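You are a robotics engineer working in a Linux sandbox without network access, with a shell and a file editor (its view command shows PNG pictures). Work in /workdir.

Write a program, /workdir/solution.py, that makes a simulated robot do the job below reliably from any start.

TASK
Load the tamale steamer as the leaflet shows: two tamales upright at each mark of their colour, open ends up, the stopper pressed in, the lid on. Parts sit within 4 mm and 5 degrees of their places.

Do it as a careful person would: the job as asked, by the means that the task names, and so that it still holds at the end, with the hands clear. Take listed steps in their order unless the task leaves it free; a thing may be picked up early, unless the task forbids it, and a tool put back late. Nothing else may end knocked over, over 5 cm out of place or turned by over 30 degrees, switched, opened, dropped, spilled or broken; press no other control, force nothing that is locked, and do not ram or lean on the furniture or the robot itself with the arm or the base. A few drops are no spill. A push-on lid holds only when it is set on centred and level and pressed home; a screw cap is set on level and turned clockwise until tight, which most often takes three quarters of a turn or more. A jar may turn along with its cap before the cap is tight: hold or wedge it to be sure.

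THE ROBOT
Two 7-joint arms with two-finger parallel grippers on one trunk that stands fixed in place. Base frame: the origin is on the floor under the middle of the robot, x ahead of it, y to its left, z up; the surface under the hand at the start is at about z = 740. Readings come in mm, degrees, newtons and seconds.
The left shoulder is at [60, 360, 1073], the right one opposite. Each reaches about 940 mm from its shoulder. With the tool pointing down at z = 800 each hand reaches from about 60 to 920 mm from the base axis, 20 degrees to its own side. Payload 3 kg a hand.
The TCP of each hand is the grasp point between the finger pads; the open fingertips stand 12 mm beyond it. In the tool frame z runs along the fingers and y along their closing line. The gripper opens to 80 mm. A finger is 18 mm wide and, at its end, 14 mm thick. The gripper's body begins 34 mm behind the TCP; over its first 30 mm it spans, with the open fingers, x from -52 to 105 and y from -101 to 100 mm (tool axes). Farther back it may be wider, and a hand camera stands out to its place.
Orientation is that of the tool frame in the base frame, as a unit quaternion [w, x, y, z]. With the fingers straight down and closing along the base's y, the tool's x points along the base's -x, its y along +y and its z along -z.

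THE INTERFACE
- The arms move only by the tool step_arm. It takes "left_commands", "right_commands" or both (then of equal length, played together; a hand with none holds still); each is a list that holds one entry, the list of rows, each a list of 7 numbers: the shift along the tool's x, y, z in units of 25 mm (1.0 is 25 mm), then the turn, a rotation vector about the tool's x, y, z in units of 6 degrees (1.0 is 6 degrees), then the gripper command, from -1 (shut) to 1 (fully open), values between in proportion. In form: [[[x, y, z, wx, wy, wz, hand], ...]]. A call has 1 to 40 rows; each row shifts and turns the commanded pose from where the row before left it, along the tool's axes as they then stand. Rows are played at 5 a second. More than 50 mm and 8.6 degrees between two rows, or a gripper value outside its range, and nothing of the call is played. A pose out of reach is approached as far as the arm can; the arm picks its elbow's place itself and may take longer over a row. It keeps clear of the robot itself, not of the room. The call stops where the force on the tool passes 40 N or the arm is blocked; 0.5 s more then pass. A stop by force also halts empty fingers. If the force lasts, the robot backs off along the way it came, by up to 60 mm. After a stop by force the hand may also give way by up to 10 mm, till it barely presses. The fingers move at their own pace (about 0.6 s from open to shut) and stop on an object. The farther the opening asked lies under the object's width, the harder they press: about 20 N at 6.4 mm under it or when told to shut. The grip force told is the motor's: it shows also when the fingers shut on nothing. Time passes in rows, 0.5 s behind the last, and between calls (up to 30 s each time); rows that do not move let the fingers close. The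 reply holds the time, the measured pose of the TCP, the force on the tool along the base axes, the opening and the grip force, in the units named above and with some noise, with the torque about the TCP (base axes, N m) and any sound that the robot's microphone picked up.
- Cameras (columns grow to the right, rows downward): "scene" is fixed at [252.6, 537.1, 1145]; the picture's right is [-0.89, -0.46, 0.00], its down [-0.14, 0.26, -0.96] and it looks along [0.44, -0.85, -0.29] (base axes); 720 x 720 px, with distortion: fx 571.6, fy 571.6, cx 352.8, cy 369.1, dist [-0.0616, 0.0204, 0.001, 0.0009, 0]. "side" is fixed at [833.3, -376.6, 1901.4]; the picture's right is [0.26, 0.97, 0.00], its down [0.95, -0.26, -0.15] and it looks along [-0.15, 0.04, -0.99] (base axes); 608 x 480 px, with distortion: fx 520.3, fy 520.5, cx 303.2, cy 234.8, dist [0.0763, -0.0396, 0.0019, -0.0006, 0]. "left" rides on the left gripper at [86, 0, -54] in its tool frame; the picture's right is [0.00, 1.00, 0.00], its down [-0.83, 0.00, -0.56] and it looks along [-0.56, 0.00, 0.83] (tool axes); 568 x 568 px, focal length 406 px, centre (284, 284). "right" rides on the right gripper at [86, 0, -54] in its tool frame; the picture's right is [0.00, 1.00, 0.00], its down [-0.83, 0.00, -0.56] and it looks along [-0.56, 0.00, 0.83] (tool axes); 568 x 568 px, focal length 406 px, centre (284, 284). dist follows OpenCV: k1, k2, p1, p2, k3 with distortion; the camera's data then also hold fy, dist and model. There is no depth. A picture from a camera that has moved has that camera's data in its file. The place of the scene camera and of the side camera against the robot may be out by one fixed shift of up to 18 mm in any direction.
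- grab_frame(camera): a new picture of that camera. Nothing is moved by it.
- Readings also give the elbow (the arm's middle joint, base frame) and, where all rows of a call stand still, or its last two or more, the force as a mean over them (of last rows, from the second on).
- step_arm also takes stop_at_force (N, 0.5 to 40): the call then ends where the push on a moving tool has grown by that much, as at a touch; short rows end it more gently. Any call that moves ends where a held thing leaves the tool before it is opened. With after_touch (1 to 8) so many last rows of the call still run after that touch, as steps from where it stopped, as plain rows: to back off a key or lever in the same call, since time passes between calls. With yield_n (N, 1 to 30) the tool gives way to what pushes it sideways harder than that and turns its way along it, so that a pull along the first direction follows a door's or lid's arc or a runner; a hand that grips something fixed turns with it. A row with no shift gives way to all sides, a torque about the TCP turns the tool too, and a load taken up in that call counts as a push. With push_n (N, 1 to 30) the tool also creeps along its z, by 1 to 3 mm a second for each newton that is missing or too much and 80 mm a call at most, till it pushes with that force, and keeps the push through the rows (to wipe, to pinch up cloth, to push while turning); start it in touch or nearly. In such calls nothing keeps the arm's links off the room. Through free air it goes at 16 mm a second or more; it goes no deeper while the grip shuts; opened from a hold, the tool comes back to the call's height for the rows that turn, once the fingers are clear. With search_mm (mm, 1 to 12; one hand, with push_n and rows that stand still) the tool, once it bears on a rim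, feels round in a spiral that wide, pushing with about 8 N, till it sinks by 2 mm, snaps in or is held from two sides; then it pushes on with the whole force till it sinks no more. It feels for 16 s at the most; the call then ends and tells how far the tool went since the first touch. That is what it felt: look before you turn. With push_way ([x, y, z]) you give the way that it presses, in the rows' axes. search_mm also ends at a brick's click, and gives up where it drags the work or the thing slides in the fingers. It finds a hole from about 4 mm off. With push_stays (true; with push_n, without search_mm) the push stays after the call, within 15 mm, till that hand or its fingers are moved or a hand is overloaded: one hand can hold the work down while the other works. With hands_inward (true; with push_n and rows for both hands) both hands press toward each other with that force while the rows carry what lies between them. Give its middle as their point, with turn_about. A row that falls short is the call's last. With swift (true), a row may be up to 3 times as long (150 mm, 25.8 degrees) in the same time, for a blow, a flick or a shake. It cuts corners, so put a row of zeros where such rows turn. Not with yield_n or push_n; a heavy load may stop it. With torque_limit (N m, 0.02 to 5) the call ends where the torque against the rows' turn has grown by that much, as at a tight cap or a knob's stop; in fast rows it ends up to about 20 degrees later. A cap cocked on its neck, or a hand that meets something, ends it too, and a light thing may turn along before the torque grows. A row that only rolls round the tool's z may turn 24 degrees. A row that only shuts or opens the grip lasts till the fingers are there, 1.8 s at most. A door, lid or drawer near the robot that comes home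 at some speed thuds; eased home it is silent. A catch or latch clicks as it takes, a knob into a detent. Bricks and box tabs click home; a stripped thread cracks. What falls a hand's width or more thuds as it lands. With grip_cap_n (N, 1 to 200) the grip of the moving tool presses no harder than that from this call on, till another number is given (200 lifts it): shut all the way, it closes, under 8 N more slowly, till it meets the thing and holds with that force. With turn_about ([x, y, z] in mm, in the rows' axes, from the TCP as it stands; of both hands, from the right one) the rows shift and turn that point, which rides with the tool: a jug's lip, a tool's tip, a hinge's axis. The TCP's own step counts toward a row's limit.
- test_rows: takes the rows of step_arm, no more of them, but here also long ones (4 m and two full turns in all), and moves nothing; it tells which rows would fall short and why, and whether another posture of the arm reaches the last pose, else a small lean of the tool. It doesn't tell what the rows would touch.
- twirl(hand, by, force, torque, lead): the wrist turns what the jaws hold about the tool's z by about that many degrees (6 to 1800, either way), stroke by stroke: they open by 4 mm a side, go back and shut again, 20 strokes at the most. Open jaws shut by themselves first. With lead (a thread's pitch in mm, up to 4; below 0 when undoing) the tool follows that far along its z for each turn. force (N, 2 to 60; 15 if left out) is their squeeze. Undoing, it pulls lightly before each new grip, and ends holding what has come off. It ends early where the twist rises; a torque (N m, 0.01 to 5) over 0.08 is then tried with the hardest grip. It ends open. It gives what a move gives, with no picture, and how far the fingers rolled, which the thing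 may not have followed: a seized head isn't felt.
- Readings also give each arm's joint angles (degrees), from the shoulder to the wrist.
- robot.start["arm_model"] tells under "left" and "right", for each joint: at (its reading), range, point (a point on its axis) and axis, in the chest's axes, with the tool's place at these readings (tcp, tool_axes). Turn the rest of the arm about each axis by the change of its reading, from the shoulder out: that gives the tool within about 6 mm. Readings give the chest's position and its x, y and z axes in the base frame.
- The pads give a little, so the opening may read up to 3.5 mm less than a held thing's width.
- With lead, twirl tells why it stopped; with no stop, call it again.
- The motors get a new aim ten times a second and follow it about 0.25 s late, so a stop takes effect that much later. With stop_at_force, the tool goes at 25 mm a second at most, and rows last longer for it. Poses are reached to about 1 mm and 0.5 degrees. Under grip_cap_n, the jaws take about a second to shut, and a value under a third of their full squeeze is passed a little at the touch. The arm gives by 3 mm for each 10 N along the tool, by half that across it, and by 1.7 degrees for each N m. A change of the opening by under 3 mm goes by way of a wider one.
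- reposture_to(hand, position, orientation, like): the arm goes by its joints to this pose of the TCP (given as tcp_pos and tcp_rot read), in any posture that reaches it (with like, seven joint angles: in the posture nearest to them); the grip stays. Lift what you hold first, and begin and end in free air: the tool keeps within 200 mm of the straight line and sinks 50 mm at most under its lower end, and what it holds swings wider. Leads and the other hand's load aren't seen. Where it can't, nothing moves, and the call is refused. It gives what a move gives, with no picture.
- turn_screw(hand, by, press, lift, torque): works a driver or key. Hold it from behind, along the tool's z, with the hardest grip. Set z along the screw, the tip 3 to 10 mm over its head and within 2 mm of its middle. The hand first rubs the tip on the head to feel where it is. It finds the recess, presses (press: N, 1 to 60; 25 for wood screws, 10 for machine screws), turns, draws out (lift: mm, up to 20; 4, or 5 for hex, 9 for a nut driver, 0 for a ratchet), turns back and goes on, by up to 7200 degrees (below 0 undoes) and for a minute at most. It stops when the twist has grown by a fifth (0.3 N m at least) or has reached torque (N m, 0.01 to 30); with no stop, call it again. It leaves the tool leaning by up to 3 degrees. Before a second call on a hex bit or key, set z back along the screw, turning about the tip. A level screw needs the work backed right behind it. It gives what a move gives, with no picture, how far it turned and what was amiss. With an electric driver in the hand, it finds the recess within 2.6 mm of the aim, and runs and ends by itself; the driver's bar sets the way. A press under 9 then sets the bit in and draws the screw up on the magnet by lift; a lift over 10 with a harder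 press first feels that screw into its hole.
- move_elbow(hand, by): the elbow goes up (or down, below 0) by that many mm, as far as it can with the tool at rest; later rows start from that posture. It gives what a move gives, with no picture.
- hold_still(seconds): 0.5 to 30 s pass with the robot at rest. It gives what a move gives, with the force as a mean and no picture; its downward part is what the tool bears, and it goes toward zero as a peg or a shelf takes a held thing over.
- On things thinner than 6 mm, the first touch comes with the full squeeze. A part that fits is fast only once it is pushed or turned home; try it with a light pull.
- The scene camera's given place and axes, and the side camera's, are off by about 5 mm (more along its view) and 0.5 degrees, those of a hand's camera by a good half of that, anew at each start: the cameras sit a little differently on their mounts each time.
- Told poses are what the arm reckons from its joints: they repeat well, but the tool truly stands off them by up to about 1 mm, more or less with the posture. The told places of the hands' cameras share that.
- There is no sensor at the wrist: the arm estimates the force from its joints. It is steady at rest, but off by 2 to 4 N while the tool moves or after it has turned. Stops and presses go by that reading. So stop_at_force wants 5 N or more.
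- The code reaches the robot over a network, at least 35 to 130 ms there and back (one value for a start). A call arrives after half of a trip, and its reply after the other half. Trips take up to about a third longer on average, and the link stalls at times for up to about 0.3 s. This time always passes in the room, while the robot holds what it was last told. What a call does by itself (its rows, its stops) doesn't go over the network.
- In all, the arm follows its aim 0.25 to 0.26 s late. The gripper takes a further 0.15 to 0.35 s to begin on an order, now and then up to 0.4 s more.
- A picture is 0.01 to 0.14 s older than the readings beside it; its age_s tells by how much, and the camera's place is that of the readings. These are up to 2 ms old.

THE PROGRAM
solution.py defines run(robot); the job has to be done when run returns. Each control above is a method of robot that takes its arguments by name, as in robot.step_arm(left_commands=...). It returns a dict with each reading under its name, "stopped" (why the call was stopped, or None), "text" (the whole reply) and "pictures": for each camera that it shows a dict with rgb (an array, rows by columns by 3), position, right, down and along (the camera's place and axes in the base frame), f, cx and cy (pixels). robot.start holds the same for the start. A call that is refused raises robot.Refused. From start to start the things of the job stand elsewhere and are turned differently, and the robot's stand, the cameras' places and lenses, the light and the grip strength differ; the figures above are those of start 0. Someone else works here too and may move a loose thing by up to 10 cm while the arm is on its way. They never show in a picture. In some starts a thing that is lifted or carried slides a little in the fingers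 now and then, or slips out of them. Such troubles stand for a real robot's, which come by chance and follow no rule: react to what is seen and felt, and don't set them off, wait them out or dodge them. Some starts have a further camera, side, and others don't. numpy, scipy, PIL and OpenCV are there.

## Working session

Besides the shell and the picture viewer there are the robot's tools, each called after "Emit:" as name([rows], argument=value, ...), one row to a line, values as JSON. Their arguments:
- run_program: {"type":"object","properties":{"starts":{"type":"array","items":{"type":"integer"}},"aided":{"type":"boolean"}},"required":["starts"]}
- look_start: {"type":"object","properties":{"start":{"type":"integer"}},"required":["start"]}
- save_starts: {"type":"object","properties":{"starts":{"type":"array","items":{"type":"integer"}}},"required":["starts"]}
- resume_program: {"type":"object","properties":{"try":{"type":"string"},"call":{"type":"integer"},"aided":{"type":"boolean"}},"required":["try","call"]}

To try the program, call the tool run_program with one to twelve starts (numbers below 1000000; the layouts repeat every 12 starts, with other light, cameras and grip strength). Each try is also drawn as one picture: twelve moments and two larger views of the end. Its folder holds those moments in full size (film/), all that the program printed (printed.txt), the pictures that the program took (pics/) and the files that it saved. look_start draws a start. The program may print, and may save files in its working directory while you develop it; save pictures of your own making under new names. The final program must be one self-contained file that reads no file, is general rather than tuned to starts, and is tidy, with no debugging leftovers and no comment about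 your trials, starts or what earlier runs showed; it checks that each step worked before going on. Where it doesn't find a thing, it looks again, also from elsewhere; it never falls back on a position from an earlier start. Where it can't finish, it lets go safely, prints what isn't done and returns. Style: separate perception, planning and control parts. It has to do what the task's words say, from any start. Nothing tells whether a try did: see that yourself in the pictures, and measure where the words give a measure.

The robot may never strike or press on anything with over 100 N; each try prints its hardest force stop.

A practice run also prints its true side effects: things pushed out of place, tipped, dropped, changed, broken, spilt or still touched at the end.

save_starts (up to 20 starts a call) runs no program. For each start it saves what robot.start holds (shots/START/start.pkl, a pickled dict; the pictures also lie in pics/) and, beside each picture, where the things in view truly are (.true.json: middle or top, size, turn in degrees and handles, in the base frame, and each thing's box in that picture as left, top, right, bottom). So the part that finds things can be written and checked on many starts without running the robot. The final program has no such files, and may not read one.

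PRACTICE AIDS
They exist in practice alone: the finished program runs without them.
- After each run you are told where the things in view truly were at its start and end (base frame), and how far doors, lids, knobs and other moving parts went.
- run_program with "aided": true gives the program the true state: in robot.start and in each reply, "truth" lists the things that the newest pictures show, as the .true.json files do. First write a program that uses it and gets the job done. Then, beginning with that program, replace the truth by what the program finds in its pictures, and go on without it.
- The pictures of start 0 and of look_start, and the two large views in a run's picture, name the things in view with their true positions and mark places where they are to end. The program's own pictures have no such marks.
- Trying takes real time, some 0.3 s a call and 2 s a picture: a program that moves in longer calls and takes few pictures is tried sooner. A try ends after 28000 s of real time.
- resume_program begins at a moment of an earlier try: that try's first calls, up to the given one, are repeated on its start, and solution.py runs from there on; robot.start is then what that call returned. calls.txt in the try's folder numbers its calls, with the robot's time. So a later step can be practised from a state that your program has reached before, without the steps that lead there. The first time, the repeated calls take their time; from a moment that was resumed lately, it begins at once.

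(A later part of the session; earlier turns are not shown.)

View /workdir/runs/046_start6022/film.png

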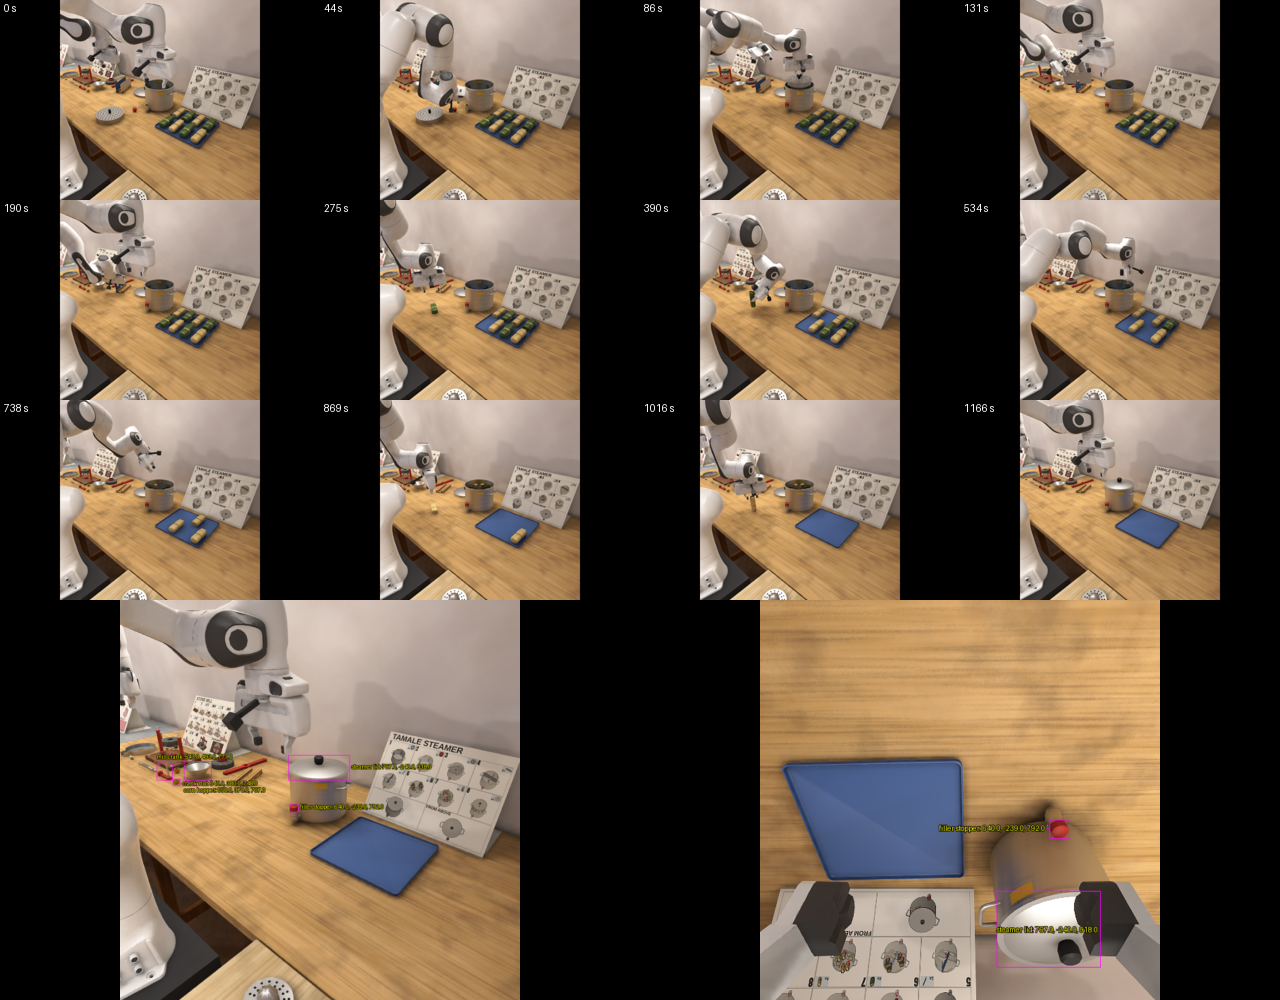

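```bash
cd /workdir && cat tmp/t6.py | head -40; cat tmp/lib.py | head -60; ls runs/046_start6022/pics | grep png | tr '\n' ' '; cat src/90_dev.py
```

```text
from lib import *
import time
NM={'stopper':STOPPER,'rack':RACK,'lid':LID,'wide':WIDE_DIVIDER,'narrow':NARROW_DIVIDER,'banana':GREEN_TAMALE,'corn husk':CORN_TAMALE}
def scene_of(e):
    sc=Scene(); sc.tray.part=Part('tray','fixture','blue',[],[Solid(*s) for s in e['tray'] or []])
    for t,(p,s,t.seated,t.troubles) in zip(sc.things,e['full']): t.pose,t.seat=p and Pose(*p),s and Pose(*s)
    return sc
if __name__=='__main__':
  ims=[]
  for run in sys.argv[1].split(','):
    vs=views(run,'dataset')
    for i in range(0,len(vs),3):
        W=vs[i:i+3]; x=W[0].e['target']; part=next(p for k,p in NM.items() if k in x['name']); sc=scene_of(W[0].e)
        if part is STOPPER: continue
        t0=time.time(); me=min((t for t in sc.parts if t.pose and t.part is part),key=lambda t:norm(t.pose.p-x['centre']))
        for t in sc.tamales:
            if t.pose and t is not me and np.allclose(t.pose.R,np.eye(3)): y=min((y for v in W for y in v.e['truth']),key=lambda y:norm(y['centre']-t.pose.p)); t.pose=lying(y['centre'],y['yaw']+90) if y['tilt']>45 else upright(y['centre'],y['yaw'])
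        for v in W: v.hide_behind(lambda P:np.min([t.distances(P,True) for t in sc.things if t is sc.pot or t.seated],0))
        t1=time.time(); G=guess_any_pose(part,W,vec(*x['centre'])+vec(50,-40,0),170,lambda P:sc.distances(P,me,True)); t2=time.time()
        twins=[t for t in sc.parts if t.pose and norm(t.pose.p-x['centre'])>2]
        R=[refine(part,W,g,spread=ANY_POSE) for g in G]; s,p=surest(R)
        print(x['name'][:8],x['centre'],x['yaw'],x['tilt'],'-> %.2f'%s,(p.p-x['centre']).round(1),round(p.yaw),round(p.tilt),'| %.1f %.1f %.1f s'%(t1-t0,t2-t1,time.time()-t2),[round(s,2) for s,_ in R])
        ims.append(draw(W[1],[(part.shape,p)],sc=.55))
  mont(ims,4)
import glob,json,pickle,os,sys
for _f in sorted(glob.glob('/workdir/src/[0-8]*.py')): exec(compile(open(_f).read(),_f,'exec'))
np.set_printoptions(precision=2,suppress=True,linewidth=170)
from data import shots,tr
from geo import load,grid
def q2R(q): return Rotation.from_quat([*q[1:],q[0]]).as_matrix()
MOUNT={}; TINT={}
if os.path.exists('/workdir/tmp/mounts.pkl'): MOUNT=pickle.load(open('/workdir/tmp/mounts.pkl','rb'))
CONST=Pose([86,0,-54],turn(turn_vector(np.array([[0,-.826,-.5636],[1,0,0],[0,-.5636,.826]]))))
def V(e,hide=True):
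    run=e['file'].split('/')[-3]; h=e['cam']; r=e['read']
    if 'camera' in e:
        c=e['camera']; v=View(load(e['file']),Camera(Pose(c[0],c[1]),c[2],c[3]),r[h+'_tcp_pos'],r[h+'_finger_gap']); v.e=e
        v.things=[(n,Pose(p,R),s) for n,p,R,s in e['things']]; v.th={n:p for n,p,s in v.things}; return v
    if (run,h) not in TINT: TINT[run,h]=table_tint([load(s['file']) for s in shots(run) if s['cam']==h][:2])
    v=View(load(e['file']),Camera(CONST,TINT[run,h],MOUNT.get((run,h),np.zeros(6))),r[h+'_tcp_pos'],r[h+'_finger_gap']); v.e=e; return v
def views(run,label,hide=True): return [V(e,hide) for e in shots(run,label)]
def draw(v,items=(),sc=1,crop=None,size=450):
    im=v.rgb[...,::-1].astype(np.uint8).copy(); o=np.zeros(2)
    edge=v.clear^ndimage.binary_erosion(v.clear); im[edge]=(255,255,0)
    if crop:
        px=np.vstack([v.project(p.apply(q.corners)) for s,p in items for q in s]).clip(0,567); c=(px.max(0)+px.min(0))/2; w=(px.max(0)-px.min(0)).max()+24; o=c-w/2; sc=size/w
    else: size=int(568*sc)
    im=cv2.warpAffine(im,np.array([[sc,0,-o[0]*sc],[0,sc,-o[1]*sc]]),(size,size),flags=cv2.INTER_CUBIC)
    for s,p in items:
        P,n,off,st,_=match_outline(v,s,p,2.5)
        for u,g in zip((v.project(P)-o)*sc,(abs(off)<1.3)&(st>.02)): cv2.circle(im,(int(u[0]*8),int(u[1]*8)),6,(0,255,0) if g else (255,0,255),-1,cv2.LINE_AA,3)
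    return im
def ortho(v,pose,x0,y0,w,h,s,step=10):
    A,B=np.meshgrid(x0+np.arange(int(w*s))/s,y0+np.arange(int(h*s))/s)
    uv=v.project(pose.apply(np.stack([A,B,0*A],-1))).astype(np.float32)
    return grid(cv2.remap(v.rgb,uv,None,cv2.INTER_CUBIC).clip(0,255).astype(np.uint8)[...,::-1].copy(),s,x0,y0,step)
def mont(ims,cols,out='m.png'):
    H=max(i.shape[0] for i in ims); W=max(i.shape[1] for i in ims)
    ims=[cv2.copyMakeBorder(i,0,H-i.shape[0],0,W-i.shape[1],0) for i in ims]
    while len(ims)%cols: ims.append(ims[0]*0)
    cv2.imwrite('/workdir/tmp/'+out,np.vstack([np.hstack(ims[i:i+cols]) for i in range(0,len(ims),cols)]))
RUNS=['007_start0','008_start14','008_start21']
from scipy.optimize import least_squares
def sdist(v,corners,px):
    H=cv2.convexHull(v.project(corners).astype(np.float32),returnPoints=False)[:,0]; H=v.project(corners)[H]
    d=np.roll(H,-1,0)-H; L=np.hypot(*d.T); k=L>1e-3; n=d[k][:,::-1]*[1,-1]/L[k,None]
    return ((px[:,None]-H[k][None])*n).sum(2).max(1)
def tune(make,x,sig,samples,rounds=(6,4,3,2.5)):
    # samples: list of [views,pose,spread]; make(x,view)->shape
    x=np.array(x,float); x0=x.copy(); sig=np.broadcast_to(np.array(sig,float),x.shape)
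    for w in rounds:
        obs=[]
        for s in samples:
            o=[]
            for v in s[0]:
                sh=make(x,v); keep=v.clear.copy()
                for i,pc in enumerate(sh):
                    P,n,off,st,_=match_outline(v,[pc],s[1],w); k=st>.02
                    if k.any(): o.append((v,i,(v.project(P)+n*off[:,None])[k]))
                    if pc.hides: v.hide(s[1].apply(pc.corners))
                v.clear=keep
            obs.append(o)
        def res(x,s,o,d):
            pose=Pose(s[1].p+d[:3],turn(d[3:])@s[1].R); sh={id(v):make(x,v) for v in s[0]}
000_left.png 000_right.png 000_scene.png 000_side.png 006_left.png 010_right.png 012_right.png 015_right.png 018_right.png 020_right.png 023_right.png 025_right.png 027_right.png 037_right.png 044_right.png 047_right.png 049_right.png 059_left.png 060_right.png 072_right.png 078_left.png 080_left.png 090_right.png 104_left.png 105_right.png 116_right.png 119_left.png 122_left.png 134_right.png 148_left.png 149_right.png 159_right.png 162_right.png 164_right.png 178_right.png 181_right.png 197_right.png 200_right.png 206_right.png 223_right.png 226_right.png 228_right.png 241_right.png 243_right.png 255_right.png 257_right.png 264_right.png 279_right.png 281_right.png 283_right.png 295_right.png 297_right.png 313_right.png 315_right.png 323_right.png 337_right.png 339_right.png 341_right.png 355_right.png 357_right.png 372_right.png 374_right.png 380_right.png 396_right.png 398_right.png 400_right.png 416_right.png 418_right.png 430_right.png 432_right.png 439_right.png 450_right.png 452_right.png 454_right.png 466_right.png 468_right.png 483_right.png 485_right.png 491_right.png 504_right.png 506_right.png 508_right.png 522_right.png 524_right.png 539_right.png 541_right.png 548_right.png 563_right.png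 565_right.png 567_right.png 582_right.png 584_right.png 599_right.png 601_right.png 612_right.png 625_right.png 627_right.png 629_right.png 644_right.png 646_right.png 662_right.png 664_right.png 672_left.png 673_right.png 681_right.png 

# ---- DEV ----
import pickle as _pk, traceback as _tb, sys as _sys
np.set_printoptions(precision=1, suppress=True)
LOG = []; _S = {'n': 0, 'truth': [], 'drop': None}; STATE = None; DROP = None; LIMIT = 2600
_NAMES = {'stopper': 'stopper', 'rack': 'steaming rack', 'lid': 'steamer lid', 'wide divider': 'wide', 'narrow divider': 'narrow', 'banana leaf tamale': 'banana', 'corn husk tamale': 'corn husk'}
def _say(*a): print('  [%d %.0f]' % (_S['n'], _S.get('t', 0)), *a)
def _vs(thing):
    part, pose = thing.part, thing.pose
    c = pose.apply(Z * {'rack': 29, 'lid': 26}.get(part.name, 0))
    T = [t for t in _S['truth'] or [] if _NAMES[part.name] in t['name']]
    s = '%s %s yaw %.0f tilt %.1f' % (part.name[:6], c, pose.yaw, pose.tilt)
    if T:
        t = min(T, key=lambda t: norm(t['centre'] - c)); s += ' %s %s (%s %s)' % ('ERR' if norm(c - t['centre']) > 3.2 else 'err', c - t['centre'], t['yaw'], t['tilt'])
    return s
class _Robot:
    def __init__(s, r): s.r = r; s.start = r.start; s.Refused = r.Refused
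    def __getattr__(s, k):
        def f(**kw):
            if _S.get('t', 0) > LIMIT: raise SystemError('time limit')
            h = 'left' if 'left_commands' in kw or kw.get('hand') == 'left' else 'right'
            arm = _S['job'].arms[h] if 'job' in _S else None; fake = False
            if k == 'step_arm' and _S['drop'] and _S['drop'][0] == h and arm.thing:
                rows = kw[h + '_commands'][0]; p = arm.pose; n = 0
                for r in rows:
                    p = p * Pose(vec(*r[:3]) * 25, turn(vec(*r[3:6]) * 6)); _S['drop'][2] += norm(r[:3]) * 25
                    if _S['drop'][1](p.p, _S['drop'][2]): break
                    n += 1
                if n < len(rows):
                    rows = rows + [[0] * 6 + [-1]] * 4; fake = True; _S['drop'] = None
                    kw = {h + '_commands': [(rows[:n] + [r[:6] + [(arm.gap + 16) / 40 - 1] for r in rows[n:n + 4]] + [[0] * 6 + [(arm.gap + 16) / 40 - 1]] * 2)[:40]]}
            r = getattr(s.r, k)(**kw); _S['n'] += 1; _S['t'] = r.get('t', _S.get('t', 0))
            if fake: r = dict(r, stopped='left the tool'); _say('FAKE DROP', r[h + '_tcp_pos'])
            if k == 'grab_frame': _S['truth'] = r.get('truth')
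            else:
                ex = [l[:110] for l in r['text'].split('\n') if not l.startswith(('left_', 'right_', 'chest', 't:', 'truth', 'head')) and 'joints allow' not in l and 'as was asked' not in l and 'so far' not in l]
                if ex or kw.get('stop_at_force', 0) > 12: _say('!!', k, h, r[h + '_tcp_pos'], r[h + '_ft_force'], np.round(r[h + '_joint angles']) if ex and 'snap' not in ex[0] else '', ex)
            return r
        return f
def _wrap(cls, name, after=None, before=None):
    old = getattr(cls, name)
    def new(self, *a, **k):
        before and before(self, *a, **k); r = old(self, *a, **k); after and after(self, r, *a, **k); return r
    setattr(cls, name, new)
def _looked(arm, v, *a, **k):
    st = [f.name for f in _tb.extract_stack() if f.name not in ('new', '_looked', '<lambda>', '<listcomp>', 'look')]; j = _S['job']
    LOG.append(dict(label=st[-1], step=_S.get('step'), n=_S['n'], cams={a.side: (a.camera.on_hand.p, a.camera.on_hand.R, a.camera.tint, a.camera.mount) for a in (j.left, j.right)}, cam=arm.side, truth=_S['truth'], camera=(arm.camera.on_hand.p, arm.camera.on_hand.R, arm.camera.tint, arm.camera.mount),
        things=[(t.part.name, t.pose.p, t.pose.R, t.seated) for t in j.scene.things if t.pose], full=[(t.pose and (t.pose.p, t.pose.R), t.seat and (t.seat.p, t.seat.R), t.seated, t.troubles) for t in j.scene.things],
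        tray=j.scene.tray.part and [tuple(s) for s in j.scene.tray.part.solids], read={k: x for k, x in arm.readings.items() if k.startswith(('left_', 'right_'))}))
_wrap(Arm, 'look', _looked)
def _located(j, r, t, *a):
    s = j.make_out(t, r, t.pose)[0]
    if 'ERR' in _vs(t) or s < .74 or t.troubles: _say('locate', _vs(t), 'score %.2f' % s)
_wrap(Lookout, 'locate', _located)
_wrap(Lookout, 'search', before=lambda j, t: _say('search', t.part.name))
_wrap(Job, 'take_out_neighbour', before=lambda j, t: _say('neighbour', _vs(t)))
_wrap(Job, 'drag', before=lambda j, t: _say('drag', _vs(t)))
_wrap(Lookout, 'measure_grip', lambda j, r, arm, views, *a, **k: ('ERR' in _vs(arm.thing) or arm.thing.troubles) and _say('grip', _vs(arm.thing), arm.grip.p, 'sup %.2f' % fit(views, arm.thing.part.shape, arm.thing.pose, np.zeros(6), 0).support))
_wrap(Lookout, 'calibrate', lambda j, r: _say('pot', j.pot.pose.p, round(j.pot.pose.yaw, 1), j.arms['right'].camera.mount, j.marks.values(), [t.part.name for t in j.scene.things if t.part and not t.pose]))
_wrap(Lookout, 'confirm_pot', lambda j, r, v, s, *a: norm(r.p - j.pot.pose.p) > 2 and _say('confirm', r.p - j.pot.pose.p, 'sup %.2f' % fit([v], s, r, np.zeros(6), 0).support))
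_bf = best_fit
def best_fit(f): _S['fit'] = _bf(f); return _S['fit']
def _judged(j, f, t, v):
    f = _S['fit']
    d = j.scene.seat_of(t).inverse() * f.pose
    if t is _S['thing'] or not t.seated: _say('judge', t.part.name[:6], t.seated, d.p, turn_vector(d.R), 'sup %.2f' % f.support, 'pot', j.pot.pose.p, round(j.pot.pose.yaw, 1), _vs(t).split('tilt')[1] if t.pose else '')
_wrap(Lookout, 'judge', _judged)
_wrap(Lookout, 'make_out_askew', lambda j, r, t, v, rad: _say('askew', rad, '%.2f' % r[0], r[1] and (r[1].p, round(r[1].tilt))))
def _closed(arm, r, t, w):
    n = DROP and DROP(arm, t); _S['drop'] = n and [arm.side, n, 0]
_wrap(Arm, 'close_on', _closed)
_wrap(Arm, 'feel', lambda a, r, g, f, stride=5: stride > 3 and r > 2 and _say('felt', a.pose.p, 'left %.1f yaw %.0f pitch %.0f open %.0f' % (r, hand_yaw(g), 180 - g.tilt, a.gap)))
def _begin(j, t):
    if t is not _S.get('thing'): _say('STEP', t.part.name, j.scene.parts.index(t), t.troubles or '')
    _S['step'] = t.part.name; _S['thing'] = t
_wrap(Job, 'load', before=_begin)
_init = Job.__init__
def _init2(j, robot):
    if STATE:
        _S['n'] = STATE['n']; robot.start = dict(robot.start); robot.start.setdefault('arm_model', STATE['arm_model'])
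        if 'left_tcp_pos' not in robot.start: robot.start.update(robot.hold_still(seconds=.5))
        robot.start['pictures'] = {c: robot.grab_frame(camera=c)['pictures'][c] for c in ('left', 'right')}
    _init(j, robot); _S['job'] = j
    if STATE:
        for a in (j.left, j.right):
            c = STATE['cams'][a.side]; a.camera = Camera(Pose(c[0], c[1]), c[2], c[3]); a.opening = a.gap
        j.scene.tray.part = Part('tray', 'fixture', 'blue', [], [Solid(*s) for s in STATE['tray'] or []])
        for t, (p, s, t.seated, t.troubles) in zip(j.scene.things, STATE['full']): t.pose, t.seat = p and Pose(*p), s and Pose(*s)
        j.lookout.marks = {GREEN_TAMALE.name: [135, 315], CORN_TAMALE.name: [45, 225]}
        j.survey = lambda: True
Job.__init__ = _init2
_run = run
def run(robot):
    try: _run(_Robot(robot))
    except Exception: _tb.print_exc(file=_sys.stdout)
    _pk.dump(LOG, open('log.pkl', 'wb')); print('\n' * 2500)
```

```bash
cd /workdir && cat src/30_view.py && sed -n 1,60p src/60_control.py
```

```text
# ======================================================================================
# Perception: pictures and outline fitting
# ======================================================================================

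# Changes of log R, G, B as changes of brightness, redness and blueness.
OPPONENT = np.array([[0.3, 0.5, 0.2], [2.5, -2.5, 0.0], [0.0, -1.8, 1.8]])
MOUNT_SPREAD = vec(3, 3, 3, 0.35, 0.35, 0.35)
ON_SURFACE = vec(30, 30, 0, 0, 0, 30)
NEAR_SURFACE = vec(30, 30, 1.5, 0, 0, 30)

Camera = namedtuple("Camera", "on_hand tint mount")
Fit = namedtuple("Fit", "pose support seen")


def log_colours(rgb):
    """Log brightness, redness and blueness of a picture."""
    logs = np.log(cv2.GaussianBlur(rgb.astype(np.float32), (0, 0), 1.0) + 6)
    return logs[..., 1], logs[..., 0] - logs[..., 1], logs[..., 2] - logs[..., 1]


def table_tint(pictures):
    """Redness and blueness of the table top, which fills most of these pictures."""
    fields = np.hstack([np.reshape(log_colours(p["rgb"])[1:], (2, -1)) for p in pictures])
    return np.median(fields[:, fields[1] < np.percentile(fields[1], 10) + 0.2], axis=1)


def name_colours(light, red, blue, glare):
    """Masks by colour name; glare marks where the red channel is overexposed."""
    grey = (blue > 0.2) & (blue < 0.65) & (abs(red + 0.2) < 0.22)
    green = (red + 0.55 * blue < -0.18) & (red < -0.04) & (blue < 0.4) & ~glare
    return {"red": (red > 0.35) & (blue > 0.1), "green": green,
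            "blue": (blue > 0.55) & (red < -0.33) & (blue - red > 1.05),
            "warm": (abs(red) < 0.3) & (blue < 0.22) & ~green | glare,
            "steel": grey & (light > 4.3), "black": grey & (light < 4.6)}


def camera_pose(picture):
    axes = np.stack([picture[key] for key in ("right", "down", "along")], 1)
    return Pose(picture["position"], turn(turn_vector(axes)))


class View:
    """A hand camera's picture, with its colours taken relative to the table's."""

    def __init__(self, picture, camera, tcp, gap):
        self.rgb = np.asarray(picture["rgb"], np.float32)
        self.focal, self.centre = picture["f"], vec(picture["cx"], picture["cy"]) - 0.5
        self.hand, self.gap = Pose(tcp, camera_pose(picture).R @ camera.on_hand.R.T), gap
        self.told = self.hand * camera.on_hand
        self.remount(camera.mount)
        self.light, redness, blueness = log_colours(self.rgb)
        self.redness, self.blueness = redness - camera.tint[0], blueness - camera.tint[1]
        self.colours = name_colours(self.light, self.redness, self.blueness,
                                    glare=self.light + redness > np.log(250))
        self.clear = np.zeros(self.light.shape, bool)
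        self.clear[3:-3, 3:-3] = True
        self.hide_hand(self.hand, gap)
        self.horizon = np.full(self.light.shape, 1e4, np.float32)
        self.finds = {}

    def remount(self, mount):
        """Corrects the told camera pose by a shift and a turn in the camera's axes."""
        self.mount = mount
        self.eye = self.told * Pose(mount[:3], turn(mount[3:]))

    def depth(self, points):
        return np.maximum((points - self.eye.p) @ self.eye.R[:, 2], 10.0)

    def project(self, points):
        sideways = (points - self.eye.p) @ self.eye.R[:, :2]
        return self.centre + self.focal * sideways / self.depth(points)[..., None]

    def rays(self, pixels):
        return (pixels - self.centre) / self.focal @ self.eye.R[:, :2].T + self.eye.R[:, 2]

    def on_level(self, pixels, z):
        """The points at height z that these pixels show."""
        rays = self.rays(pixels)
        return self.eye.p + rays * ((z - self.eye.p[2]) / np.minimum(rays[..., 2:], -0.01))

    def cover(self, points):
        """Mask of the pixels behind the convex hull of these points."""
        mask = np.zeros(self.light.shape, np.uint8)
        corners = np.round(self.project(points) * 8).astype(np.int32)
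        return cv2.fillConvexPoly(mask, cv2.convexHull(corners), 1, shift=3) > 0

    def hide(self, points):
        self.clear = self.clear & ~self.cover(points)

    def hide_hand(self, hand, gap):
        for corners in FINGER_HULLS:
            for finger in on_both_fingers(corners, gap):
                self.hide(hand.apply(finger))

    def hide_behind(self, distances):
        """Notes how deep each pixel sees before it meets the solids that have these distances."""
        size = len(self.light)
        ticks = np.arange(2.5, size, 6)
        rays = self.rays(np.stack(np.meshgrid(ticks, ticks), -1).reshape(-1, 2))
        depth, going = np.full(len(rays), 60.0), np.arange(len(rays))
        for _ in range(40):
            free = np.clip(distances(self.eye.p + rays[going] * depth[going, None]), 0, 1e4)
            depth[going] += free / np.linalg.norm(rays[going], axis=1)
            going = going[(free > 1.5) & (depth[going] < 900)]
        self.horizon = cv2.resize(np.float32(depth.reshape(len(ticks), -1)), (size, size),
                                  interpolation=cv2.INTER_NEAREST)

    def unmasked(self):
        """The same view with nothing hidden."""
        other = copy(self)
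        other.clear = np.ones_like(self.clear)
        return other

    def without(self, points):
        """The same view, ignoring what lies behind these points' hull."""
        other = copy(self)
        other.hide(points)
        return other

    def sample(self, field, points):
        return read(field, self.project(points))

    def highlights(self, size):
        """How much brighter each pixel is than those within about this many pixels of it."""
        return np.clip(self.light - cv2.GaussianBlur(self.light, (0, 0), size), -0.3, 0.3)

    def mask(self, colour):
        """The pixels of a named colour."""
        return self.clear & self.colours[colour]


def read(field, pixels):
    """Values of a picture or mask at rows of pixel coordinates; zero outside it."""
    grid = np.asarray(pixels, np.float32)
    values = cv2.remap(np.asarray(field, np.float32), grid.reshape(-1, grid.shape[-2], 2), None,
                       cv2.INTER_LINEAR)
    return values.reshape(grid.shape[:-1] + field.shape[2:])


def outline(view, corners, spacing=3.0):
    """Points along the silhouette of a convex body, with outward normals in the picture."""
    pixels = view.project(corners)
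    order = cv2.convexHull(pixels.astype(np.float32), returnPoints=False)[:, 0]
    order = np.append(order, order[0])
    steps = np.diff(pixels[order], axis=0)
    lengths = np.hypot(*steps.T) + 1e-9
    run = np.concatenate([[0], np.cumsum(lengths)])
    stations = np.arange(0, run[-1] * 0.9999, max(spacing, run[-1] / 400))
    side = np.searchsorted(run, stations, "right") - 1
    share = (stations - run[side]) / lengths[side]
    start, end = corners[order[side]], corners[order[side + 1]]
    share = share / (share + (1 - share) * view.depth(end) / view.depth(start))
    normals = steps[side][:, ::-1] * vec(1, -1) / lengths[side, None]
    return start + (end - start) * share[:, None], normals


def nearest_edges(view, pixels, normals, reach, piece):
    """Offset along each normal of the clearest edge within reach, and that edge's strength."""
    offsets = np.arange(-reach - 2, reach + 2.01, 0.5)
    profiles = read(view.rgb, pixels[:, None] + normals[:, None] * offsets[:, None])
    slopes = ndimage.gaussian_filter(profiles, (1.0, 1.6, 0), order=(0, 1, 0), mode="nearest")
    slopes = 2 * slopes / (profiles.mean(1, keepdims=True) + 12) @ OPPONENT.T
    strength = np.linalg.norm(slopes, axis=2) if piece.contrast is None else -slopes @ piece.contrast
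    before, here, after = strength[:, 2:-4], strength[:, 3:-3], strength[:, 4:-2]
    offsets = offsets[3:-3]
    candidates = pixels[:, None] + normals[:, None] * offsets[:, None]
    clear = read(view.clear, candidates) > 0.99
    if piece.colour:
        inside = candidates - normals[:, None] * vec(3, 7)[:, None, None, None]
        clear &= read(view.mask(piece.colour), inside).max(0) > 0.3
    peaks = np.maximum(here, 0) * ((here >= before) & (here > after) & clear)
    best = np.argmax(np.sqrt(peaks) * np.exp(-0.5 * (offsets / reach) ** 2), axis=1)
    pick = np.arange(len(best)), best
    bend = np.minimum(before[pick] + after[pick] - 2 * here[pick], -1e-9)
    return offsets[best] + np.clip((before[pick] - after[pick]) / bend, -1, 1) / 4, peaks[pick]


def turned_toward(view, piece, pose):
    return piece.side * (pose.inverse().apply(view.eye.p)[2] - piece.corners[0, 2]) >= 0


def match_outline(view, shape, pose, reach):
    """Visible outline points of a shape, their normals, and their edges' offsets and strengths."""
    matches, open_to_view, total = [], view.clear.copy(), 0
    for piece in (piece for piece in shape if turned_toward(view, piece, pose)):
        corners = pose.apply(piece.corners)
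        points, normals = outline(view, corners)
        if piece.faces:
            outward = ((points - pose.p) @ pose.R * vec(1, 1, 0)) @ pose.R.T * piece.faces
            sight = view.eye.p - points
            slant = np.linalg.norm(outward, axis=1) * np.linalg.norm(sight, axis=1)
            facing = np.sum(outward * sight, axis=1) > 0.2 * slant
            points, normals = points[facing], normals[facing]
        if len(points) == 0:
            continue
        pixels = view.project(points)
        keep = read(open_to_view, pixels) > 0.99
        in_front = read(view.horizon, pixels) + 6 > view.depth(points)
        total += np.sum((keep | (read(view.clear, pixels) < 0.99)) * np.where(in_front, 1, 0.3))
        keep &= in_front
        if keep.any():
            edges = nearest_edges(view, pixels[keep], normals[keep], reach, piece)
            matches.append((points[keep], normals[keep], *edges))
        if piece.hides and piece is not shape[-1]:
            open_to_view &= ~view.cover(corners)
    if not matches:
        return np.zeros((0, 3)), np.zeros((0, 2)), np.zeros(0), np.zeros(0), total
    return (*map(np.concatenate, zip(*matches)), total)


def outline_equations(view, shape, pose, pivot, reach):
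    """How each outline point moves with the shape's pose and with the mount, and its edge."""
    points, normals, offsets, strengths, total = match_outline(view, shape, pose, reach)
    outward = np.sum(normals * (view.project(points) - view.centre), 1, keepdims=True)
    gain = np.hstack([normals * view.focal, -outward]) @ view.eye.R.T / view.depth(points)[:, None]
    slopes = [sign * part @ frame.R for sign, frame in ((1, pivot), (-1, view.eye))
              for part in (gain, np.radians(np.cross(points - frame.p, gain)))]
    return np.hstack(slopes), offsets, strengths, np.array([total])


def fit(views, shape, guess, spread, reach=12.0, frame=None, calibrate=False):
    """Moves a shape from a guessed pose until its outline lies on the pictures' edges.

    spread tells how far it may shift along and turn about the axes of frame (by default level
    axes through the shape). With calibrate, the camera's mount is adjusted as well, so that it
    suits both the shape and the finger pads.
    The Fit tells what share of the visible outline has an edge, and what share is visible.
    """
    frame = frame or Pose(guess.p)
    scale = np.concatenate([spread, MOUNT_SPREAD * calibrate])
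    state = np.concatenate([np.zeros(6), views[0].mount / MOUNT_SPREAD * calibrate])
    pose = guess
    for width in np.maximum(reach * vec(1, 1, 0.7, 0.5, 0.3, 0.2, 0), 2.5):
        pivot = Pose(frame.apply(state[:3] * scale[:3]), frame.R)
        blocks = [outline_equations(view, shape, pose, pivot, width) for view in views]
        for view in views if calibrate else ():
            pads = [Piece(pad, DARKER) for pad in on_both_fingers(PAD, view.gap)]
            blocks.append(outline_equations(view.unmasked(), pads, view.hand, pivot, width))
            blocks[-1][0][:, :6] = 0
        slopes, offsets, strengths, totals = map(np.concatenate, zip(*blocks))
        slopes, step = slopes * scale, np.zeros(12)
        for tolerance in width * vec(0.8, 0.5, 0.4, 0.3, 0.3):
            misfit = (offsets - slopes @ step) / tolerance
            weighted = slopes.T * np.minimum(strengths / 0.05, 1) / (1 + misfit ** 2) ** 2 / width
            step = np.linalg.solve(weighted @ slopes + np.eye(12), weighted @ offsets - state)
        state += step
        change = state * scale
        pose = frame * Pose(change[:3], turn(change[3:6])) * frame.inverse() * guess
        for view in views if calibrate else ():
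            view.remount(change[6:])
    on_edge = (abs(offsets - slopes @ step) < 1.5) * np.clip(strengths / 0.02 - 0.5, 0, 1)
    return Fit(pose, on_edge.sum() / max(len(on_edge), 20), len(on_edge) / max(totals.sum(), 1))


def best_fit(fits):
    return max(fits, key=lambda found: found.support)


# ======================================================================================
# Control
# ======================================================================================

STILL = np.zeros(6)


class Trouble(Exception):
    """A step didn't go as planned."""


class FellShort(Trouble):
    """The arm couldn't follow to the pose that was asked."""


class Arm:
    """Moves one hand, keeps track of what it holds and takes its pictures."""

    def __init__(self, robot, side, readings, scene):
        self.robot, self.side, self.readings = robot, side, readings
        self.planner = Planner(ArmModel(robot.start, side), scene, HOME[OTHER[side]].p)
        self.opening, self.thing, self.grip, self.grip_gap = 80.0, None, None, 0.0
        picture = robot.start["pictures"][side]
        on_hand = self.pose.inverse() * camera_pose(picture)
        self.camera = Camera(on_hand, table_tint([picture]), np.zeros(6))
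        view = View(picture, self.camera, self.pose.p, self.gap)
        fit([view], [], view.hand, np.zeros(6), 30, calibrate=True)
        self.camera = self.camera._replace(mount=view.mount)

    def reading(self, name):
        return self.readings[f"{self.side}_{name}"]

    @property
    def pose(self):
        w, *xyz = self.reading("tcp_rot")
        return Pose(self.reading("tcp_pos"), Rotation.from_quat([*xyz, w]).as_matrix())

    @property
    def gap(self):
        return self.reading("finger_gap")

    def note(self, reply):
        """Takes in a reply; tells whether the call ended at a touch."""
        before = self.pose
        self.readings.update(reply)
        stopped = reply["stopped"] or ""
        if self.thing:
            self.thing.pose = self.pose * self.grip
            if "left the tool" in stopped or self.gap < 0.4 * self.grip_gap:
                back = before.p - self.pose.p
                self.thing.pose += unit(back) * min(norm(back) / 2, 60)
                self.thing = self.grip = None
                raise Trouble(f"it slipped out of the {self.side} hand")
        if stopped and "as was asked" not in stopped:
            raise Trouble(f"the {self.side} arm was stopped: {stopped}")
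        return bool(stopped)

    def play(self, steps, **options):
        """Plays steps (shift and turn in the tool's axes); tells whether a touch ended them."""
        rows = [[*map(float, step / vec(25, 25, 25, 6, 6, 6)), self.opening / 40 - 1] for step in steps]
```

```bash
cd /workdir && python3 - <<'E'
import cv2,numpy as np
ims=[cv2.imread(f'runs/046_start6022/pics/{n}_right.png') for n in ('072','116','159','206','380','612')]
cv2.imwrite('tmp/m.png',np.vstack([np.hstack(ims[:3]),np.hstack(ims[3:])]))
E
```

```text
(no output)
```

View /workdir/tmp/m.png

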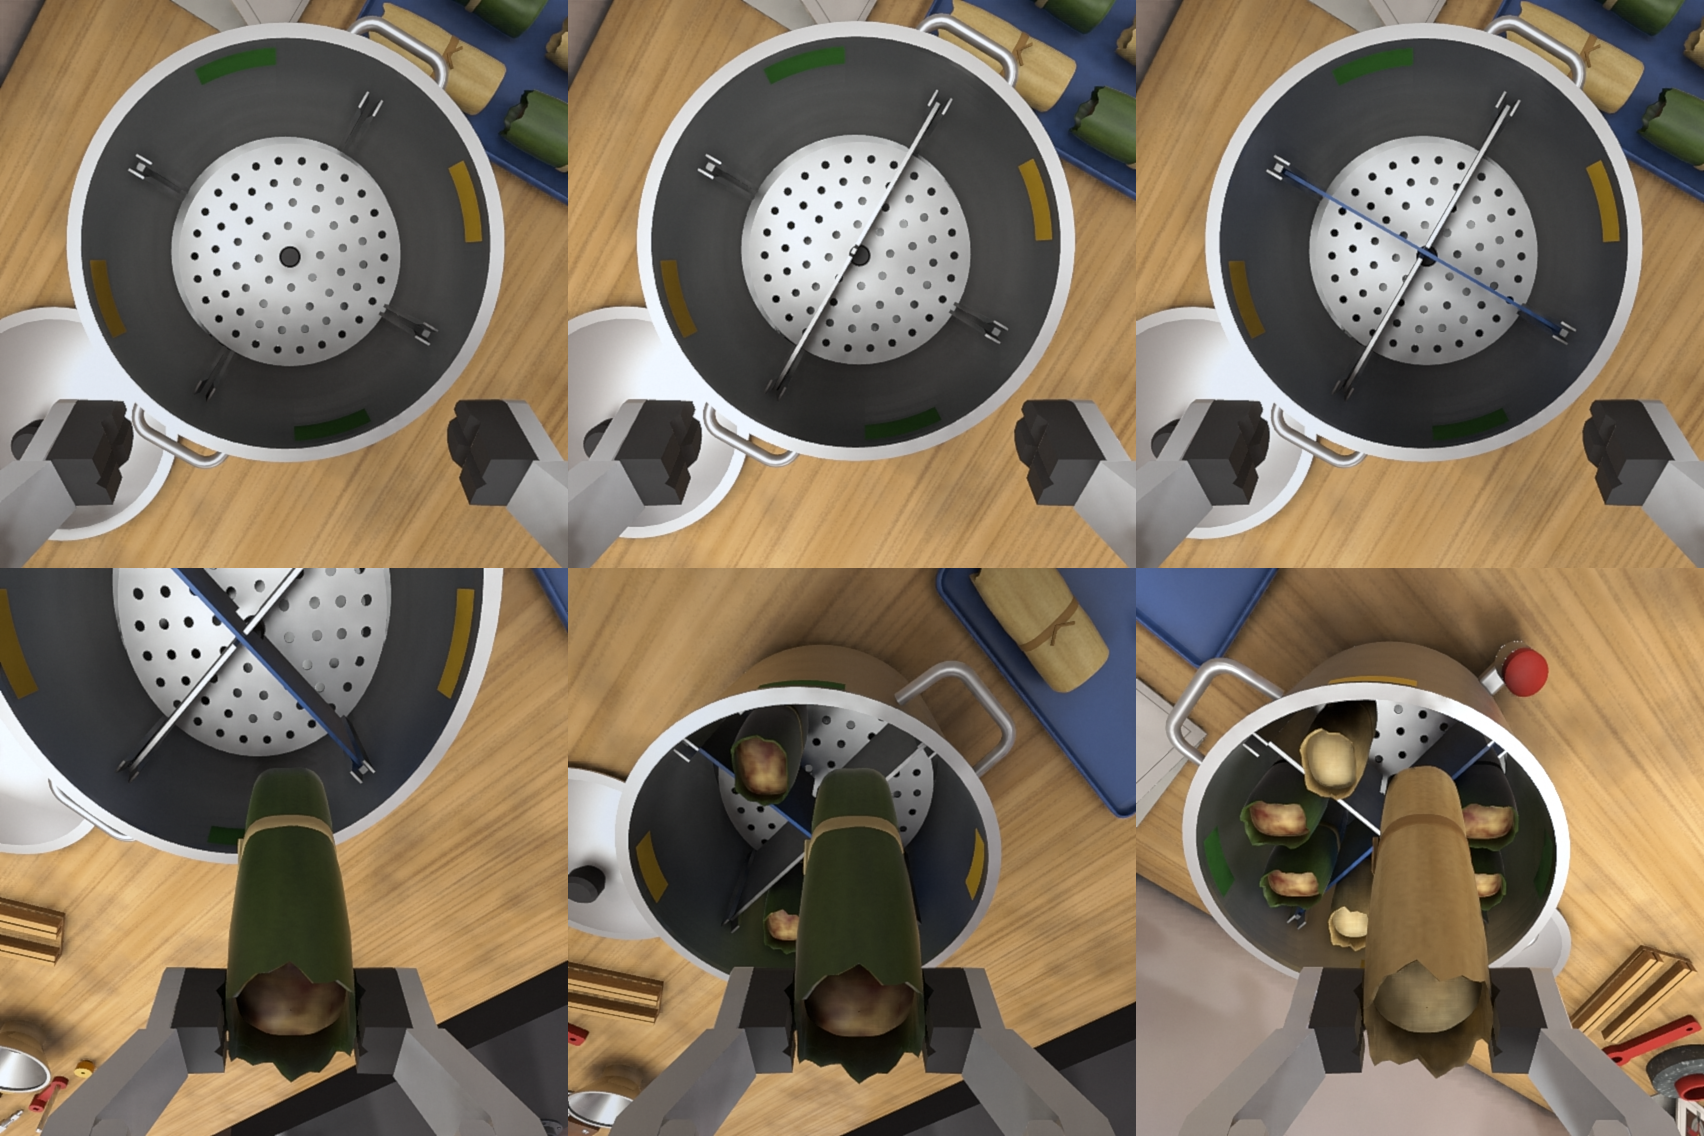

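```bash
cd /workdir && sed -n 60,164p src/60_control.py && grep -n "KNOB_GRIPS" -A3 src/50_plan.py | head -40 && grep -n "def find_pot" -A22 src/40_find.py && grep -n "def knob_share" -A14 src/40_find.py && grep -n "def seating_pose" -A10 src/50_plan.py
```

```text
        rows = [[*map(float, step / vec(25, 25, 25, 6, 6, 6)), self.opening / 40 - 1] for step in steps]
        return any(self.note(self.robot.step_arm(**{f"{self.side}_commands": [rows[i:i + 40]]}, **options))
                   for i in range(0, len(rows), 40))

    def steps_through(self, way, stride):
        here, steps = self.pose, []
        for goal in way:
            change = here.inverse() * goal
            swing = turn_vector(change.R)
            count = int(np.ceil(max(norm(change.p) / stride, norm(swing) / 8) - 1e-6))
            steps += [np.concatenate([turn(-swing * i / count) @ change.p, swing]) / count
                      for i in range(count)]
            here = goal
        return steps

    def move(self, *way, stride=40.0, rest=0):
        """Goes through these poses, at most stride mm a row, then rests for some rows."""
        self.play(self.steps_through(way, stride) + [STILL] * rest)
        if not alike(self.pose, way[-1], 8, 4) and alike(self.pose, way[-1], 20, 4):
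            self.play(self.steps_through(way[-1:], stride) + [STILL] * rest)
        if not alike(self.pose, way[-1], 8, 4):
            raise FellShort(f"the {self.side} hand fell short of its aim")

    def settle(self, goal):
        """Trims away what is left of the distance to a pose."""
        for _ in range(4):
            if alike(self.pose, goal, 0.6, 0.35):
                break
            miss = self.pose.inverse() * goal
            self.play([0.6 * np.concatenate([miss.p, turn_vector(miss.R)]), STILL])

    def travel(self, goal, rest=0):
        """Goes to a pose by a clear route, untwisting the arm if that stops it on the way."""
        def follow_route():
            gap = max(self.gap, self.opening)
            self.move(*self.planner.route(self.pose, goal, gap, self.thing, self.grip), rest=rest)

        try:
            follow_route()
        except FellShort:
            if not self.twisted():
                raise
            self.untwist()
            follow_route()

    def feel(self, goal, force, stride=5.0):
        """Goes toward a pose until something resists; returns by how much that held it back."""
        touched = self.play(self.steps_through([goal], stride) + [STILL], stop_at_force=force)
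        return norm(goal.p - self.pose.p) if touched or not alike(self.pose, goal, 8, 4) else 0.0

    def rise(self, by, stride=40.0):
        self.move(self.pose + Z * by, stride=stride)

    def withdraw(self, by):
        """Draws the fingers back along their length, then up."""
        behind = self.pose * Pose(Z * -by)
        self.move(behind, behind + Z * by, stride=25)

    def set_jaws(self, opening):
        self.opening = min(opening, 80.0)
        self.play([STILL])

    def close_on(self, thing, widths):
        """Grips a thing and checks by the finger gap that it is between the pads."""
        self.set_jaws(0)
        if not widths[0] <= self.gap <= widths[1]:
            raise Trouble(f"the fingers closed to {self.gap:.0f} mm, not on the {thing.part.name}")
        grip = self.pose.inverse() * thing.pose
        self.thing, self.grip, self.grip_gap = thing, grip, self.gap

    def release(self, clearance):
        self.thing = self.grip = None
        self.set_jaws(self.gap + clearance)

    def look(self, goal=None):
        """A picture from the given pose, or from where the hand rests."""
        if goal:
            self.opening = self.opening if self.thing else 80.0
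            self.travel(goal, rest=2)
        picture = self.robot.grab_frame(camera=self.side)["pictures"][self.side]
        return View(picture, self.camera, self.pose.p, self.gap)

    def park(self):
        """Takes the empty hand out of the way."""
        if self.thing is None and norm(self.pose.p - HOME[self.side].p) > 20:
            self.travel(HOME[self.side])
        if self.twisted(45 if self.thing else 20):
            self.untwist()

    def twisted(self, swing=45):
        """Whether the elbow has swung aside by more than this or the wrist has flipped over."""
        angles = self.reading("joint angles")
        return abs(angles[2]) > swing or abs(angles[4]) > 110

    def untwist(self):
        """Brings the elbow up and the wrist back, in free air high over the table."""
        clear = self.pose.at_height(max(self.pose.p[2], 1080))
        with suppress(FellShort):
            self.move(clear)
        solution = self.planner.model.solve(clear) or self.planner.model.solve(HOME[self.side])
        x, y, z, w = map(float, Rotation.from_matrix(clear.R).as_quat())
        self.note(self.robot.reposture_to(hand=self.side, position=clear.p.tolist(),
                                          orientation=[w, x, y, z], like=solution[0].tolist()))


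26:KNOB_GRIPS = {RACK.name: (57, 46, (12, 18)), LID.name: (46, 56, (27, 35))}
27-SKIRT_GRIPS = {RACK.name: (6, 79), LID.name: (-2.5, 92)}
28-# An upturned rack or lid changes hands on edge at this place, its knob toward the right hand.
29-DISC_HANDOVER = Pose((520, 20, 960), tool_axes(-90, 90))
--
405:        height, opening, widths = KNOB_GRIPS[thing.part.name]
406-        top, offsets = pose * Pose(Z * height), [0]
407-        ways = ("right", (0,), READY), ("left", (30, 15, -30), 0), ("right", (30, -30), 0)
408-    else:
75:def find_pot(view, last=None):
76-    """The pot's pose, from its rim, the marks in its wall and its filler."""
77-    if last is not None:
78-        found = fit([view], POT.shape, last, vec(10, 10, 0.5, 0, 0, 5), 14)
79-        if found.support > 0.6 and fit([view], POT_MARKS, found.pose, np.zeros(6), 0).support > 0.4:
80-            return found.pose
81-    rim = template(105, lambda x, y: abs(np.hypot(x, y) - 100.5) < 3.5,
82-                   lambda x, y: abs(np.hypot(x, y) - 92) < 4)
83-    for place, _ in peaks(view, view.highlights(8), TABLE + POT_HEIGHT, [rim], 0.1, 3):
84-        found = fit([view], POT_RIM, Pose(at_height(place, TABLE)), vec(10, 10, 1, 0, 0, 0), 8)
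85-        if found.support < 0.55 or found.seen < 0.6:
86-            continue
87-        angles = np.arange(0, 360, 2.0)
88-        _, blueness, shows = wall_colours(view, found.pose.p, angles)
89-        phase = np.sum(shows * (blueness < 0.1) * np.exp(4j * np.radians(angles - 45)))
90-        options = [upright(found.pose.p, np.degrees(np.angle(phase)) / 4 + 90 * k) for k in range(4)]
91-        if last is None:
92-            guess = max(options, key=lambda pose: fit([view], POT_FILLER, pose, ON_SURFACE, 5).support)
93-        else:
94-            guess = min(options, key=lambda pose: abs(wrap(pose.yaw - last.yaw)))
95-        return fit([view], POT.shape, guess, ON_SURFACE, 6).pose
96-    return None
97-
202:def knob_share(part, views, pose):
203-    """From 0 to 1: how plainly the knob or cap, where there should be one, shows in its colour."""
204-    colour, knob = {"disc": "black", "stopper": "red"}.get(part.kind), part.shape[0]
205-    views = [view for view in views if colour and turned_toward(view, knob, pose)]
206-    return min(1.0, 2 * colour_share(views, pose.apply(knob.corners), colour)) if views else 1.0
207-
208-
209-def band_contrast(part, view, pose, levels):
210-    """How much redder a tamale is at these levels along it than to either side of them."""
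211-    toward = unit(pose.inverse().apply(view.eye.p) * vec(1, 1, 0))
212-    girth = part.shape[0].corners * vec(1, 1, 0)
213-    arcs = girth[girth @ toward > 0.7 * np.linalg.norm(girth, axis=1)] + np.reshape(levels, (-1, 1, 1)) * Z
214-    below, *band, above = (np.median(view.sample(view.redness, pose.apply(arcs + Z * dz)), axis=1)
215-                           for dz in (-8, -2, 0, 2, 8))
216-    return np.mean(band, axis=0) - np.maximum(below, above)
494:def seating_pose(seat, grip, yaw):
495-    """Hand pose at about this yaw that holds a gripped part upright with its origin at the seat."""
496-    return upright(seat, yaw - hand_yaw(grip.inverse())) * grip.inverse()
497-
498-
499-def tamale_seats(diagonals):
500-    """The two places at each of these marks, in the pot's frame."""
501-    return [upright(np.zeros(3), diagonal) * Pose(TAMALE_SEAT * vec(1, side, 1))
502-            for diagonal in diagonals for side in (1, -1)]
503-
504-
```

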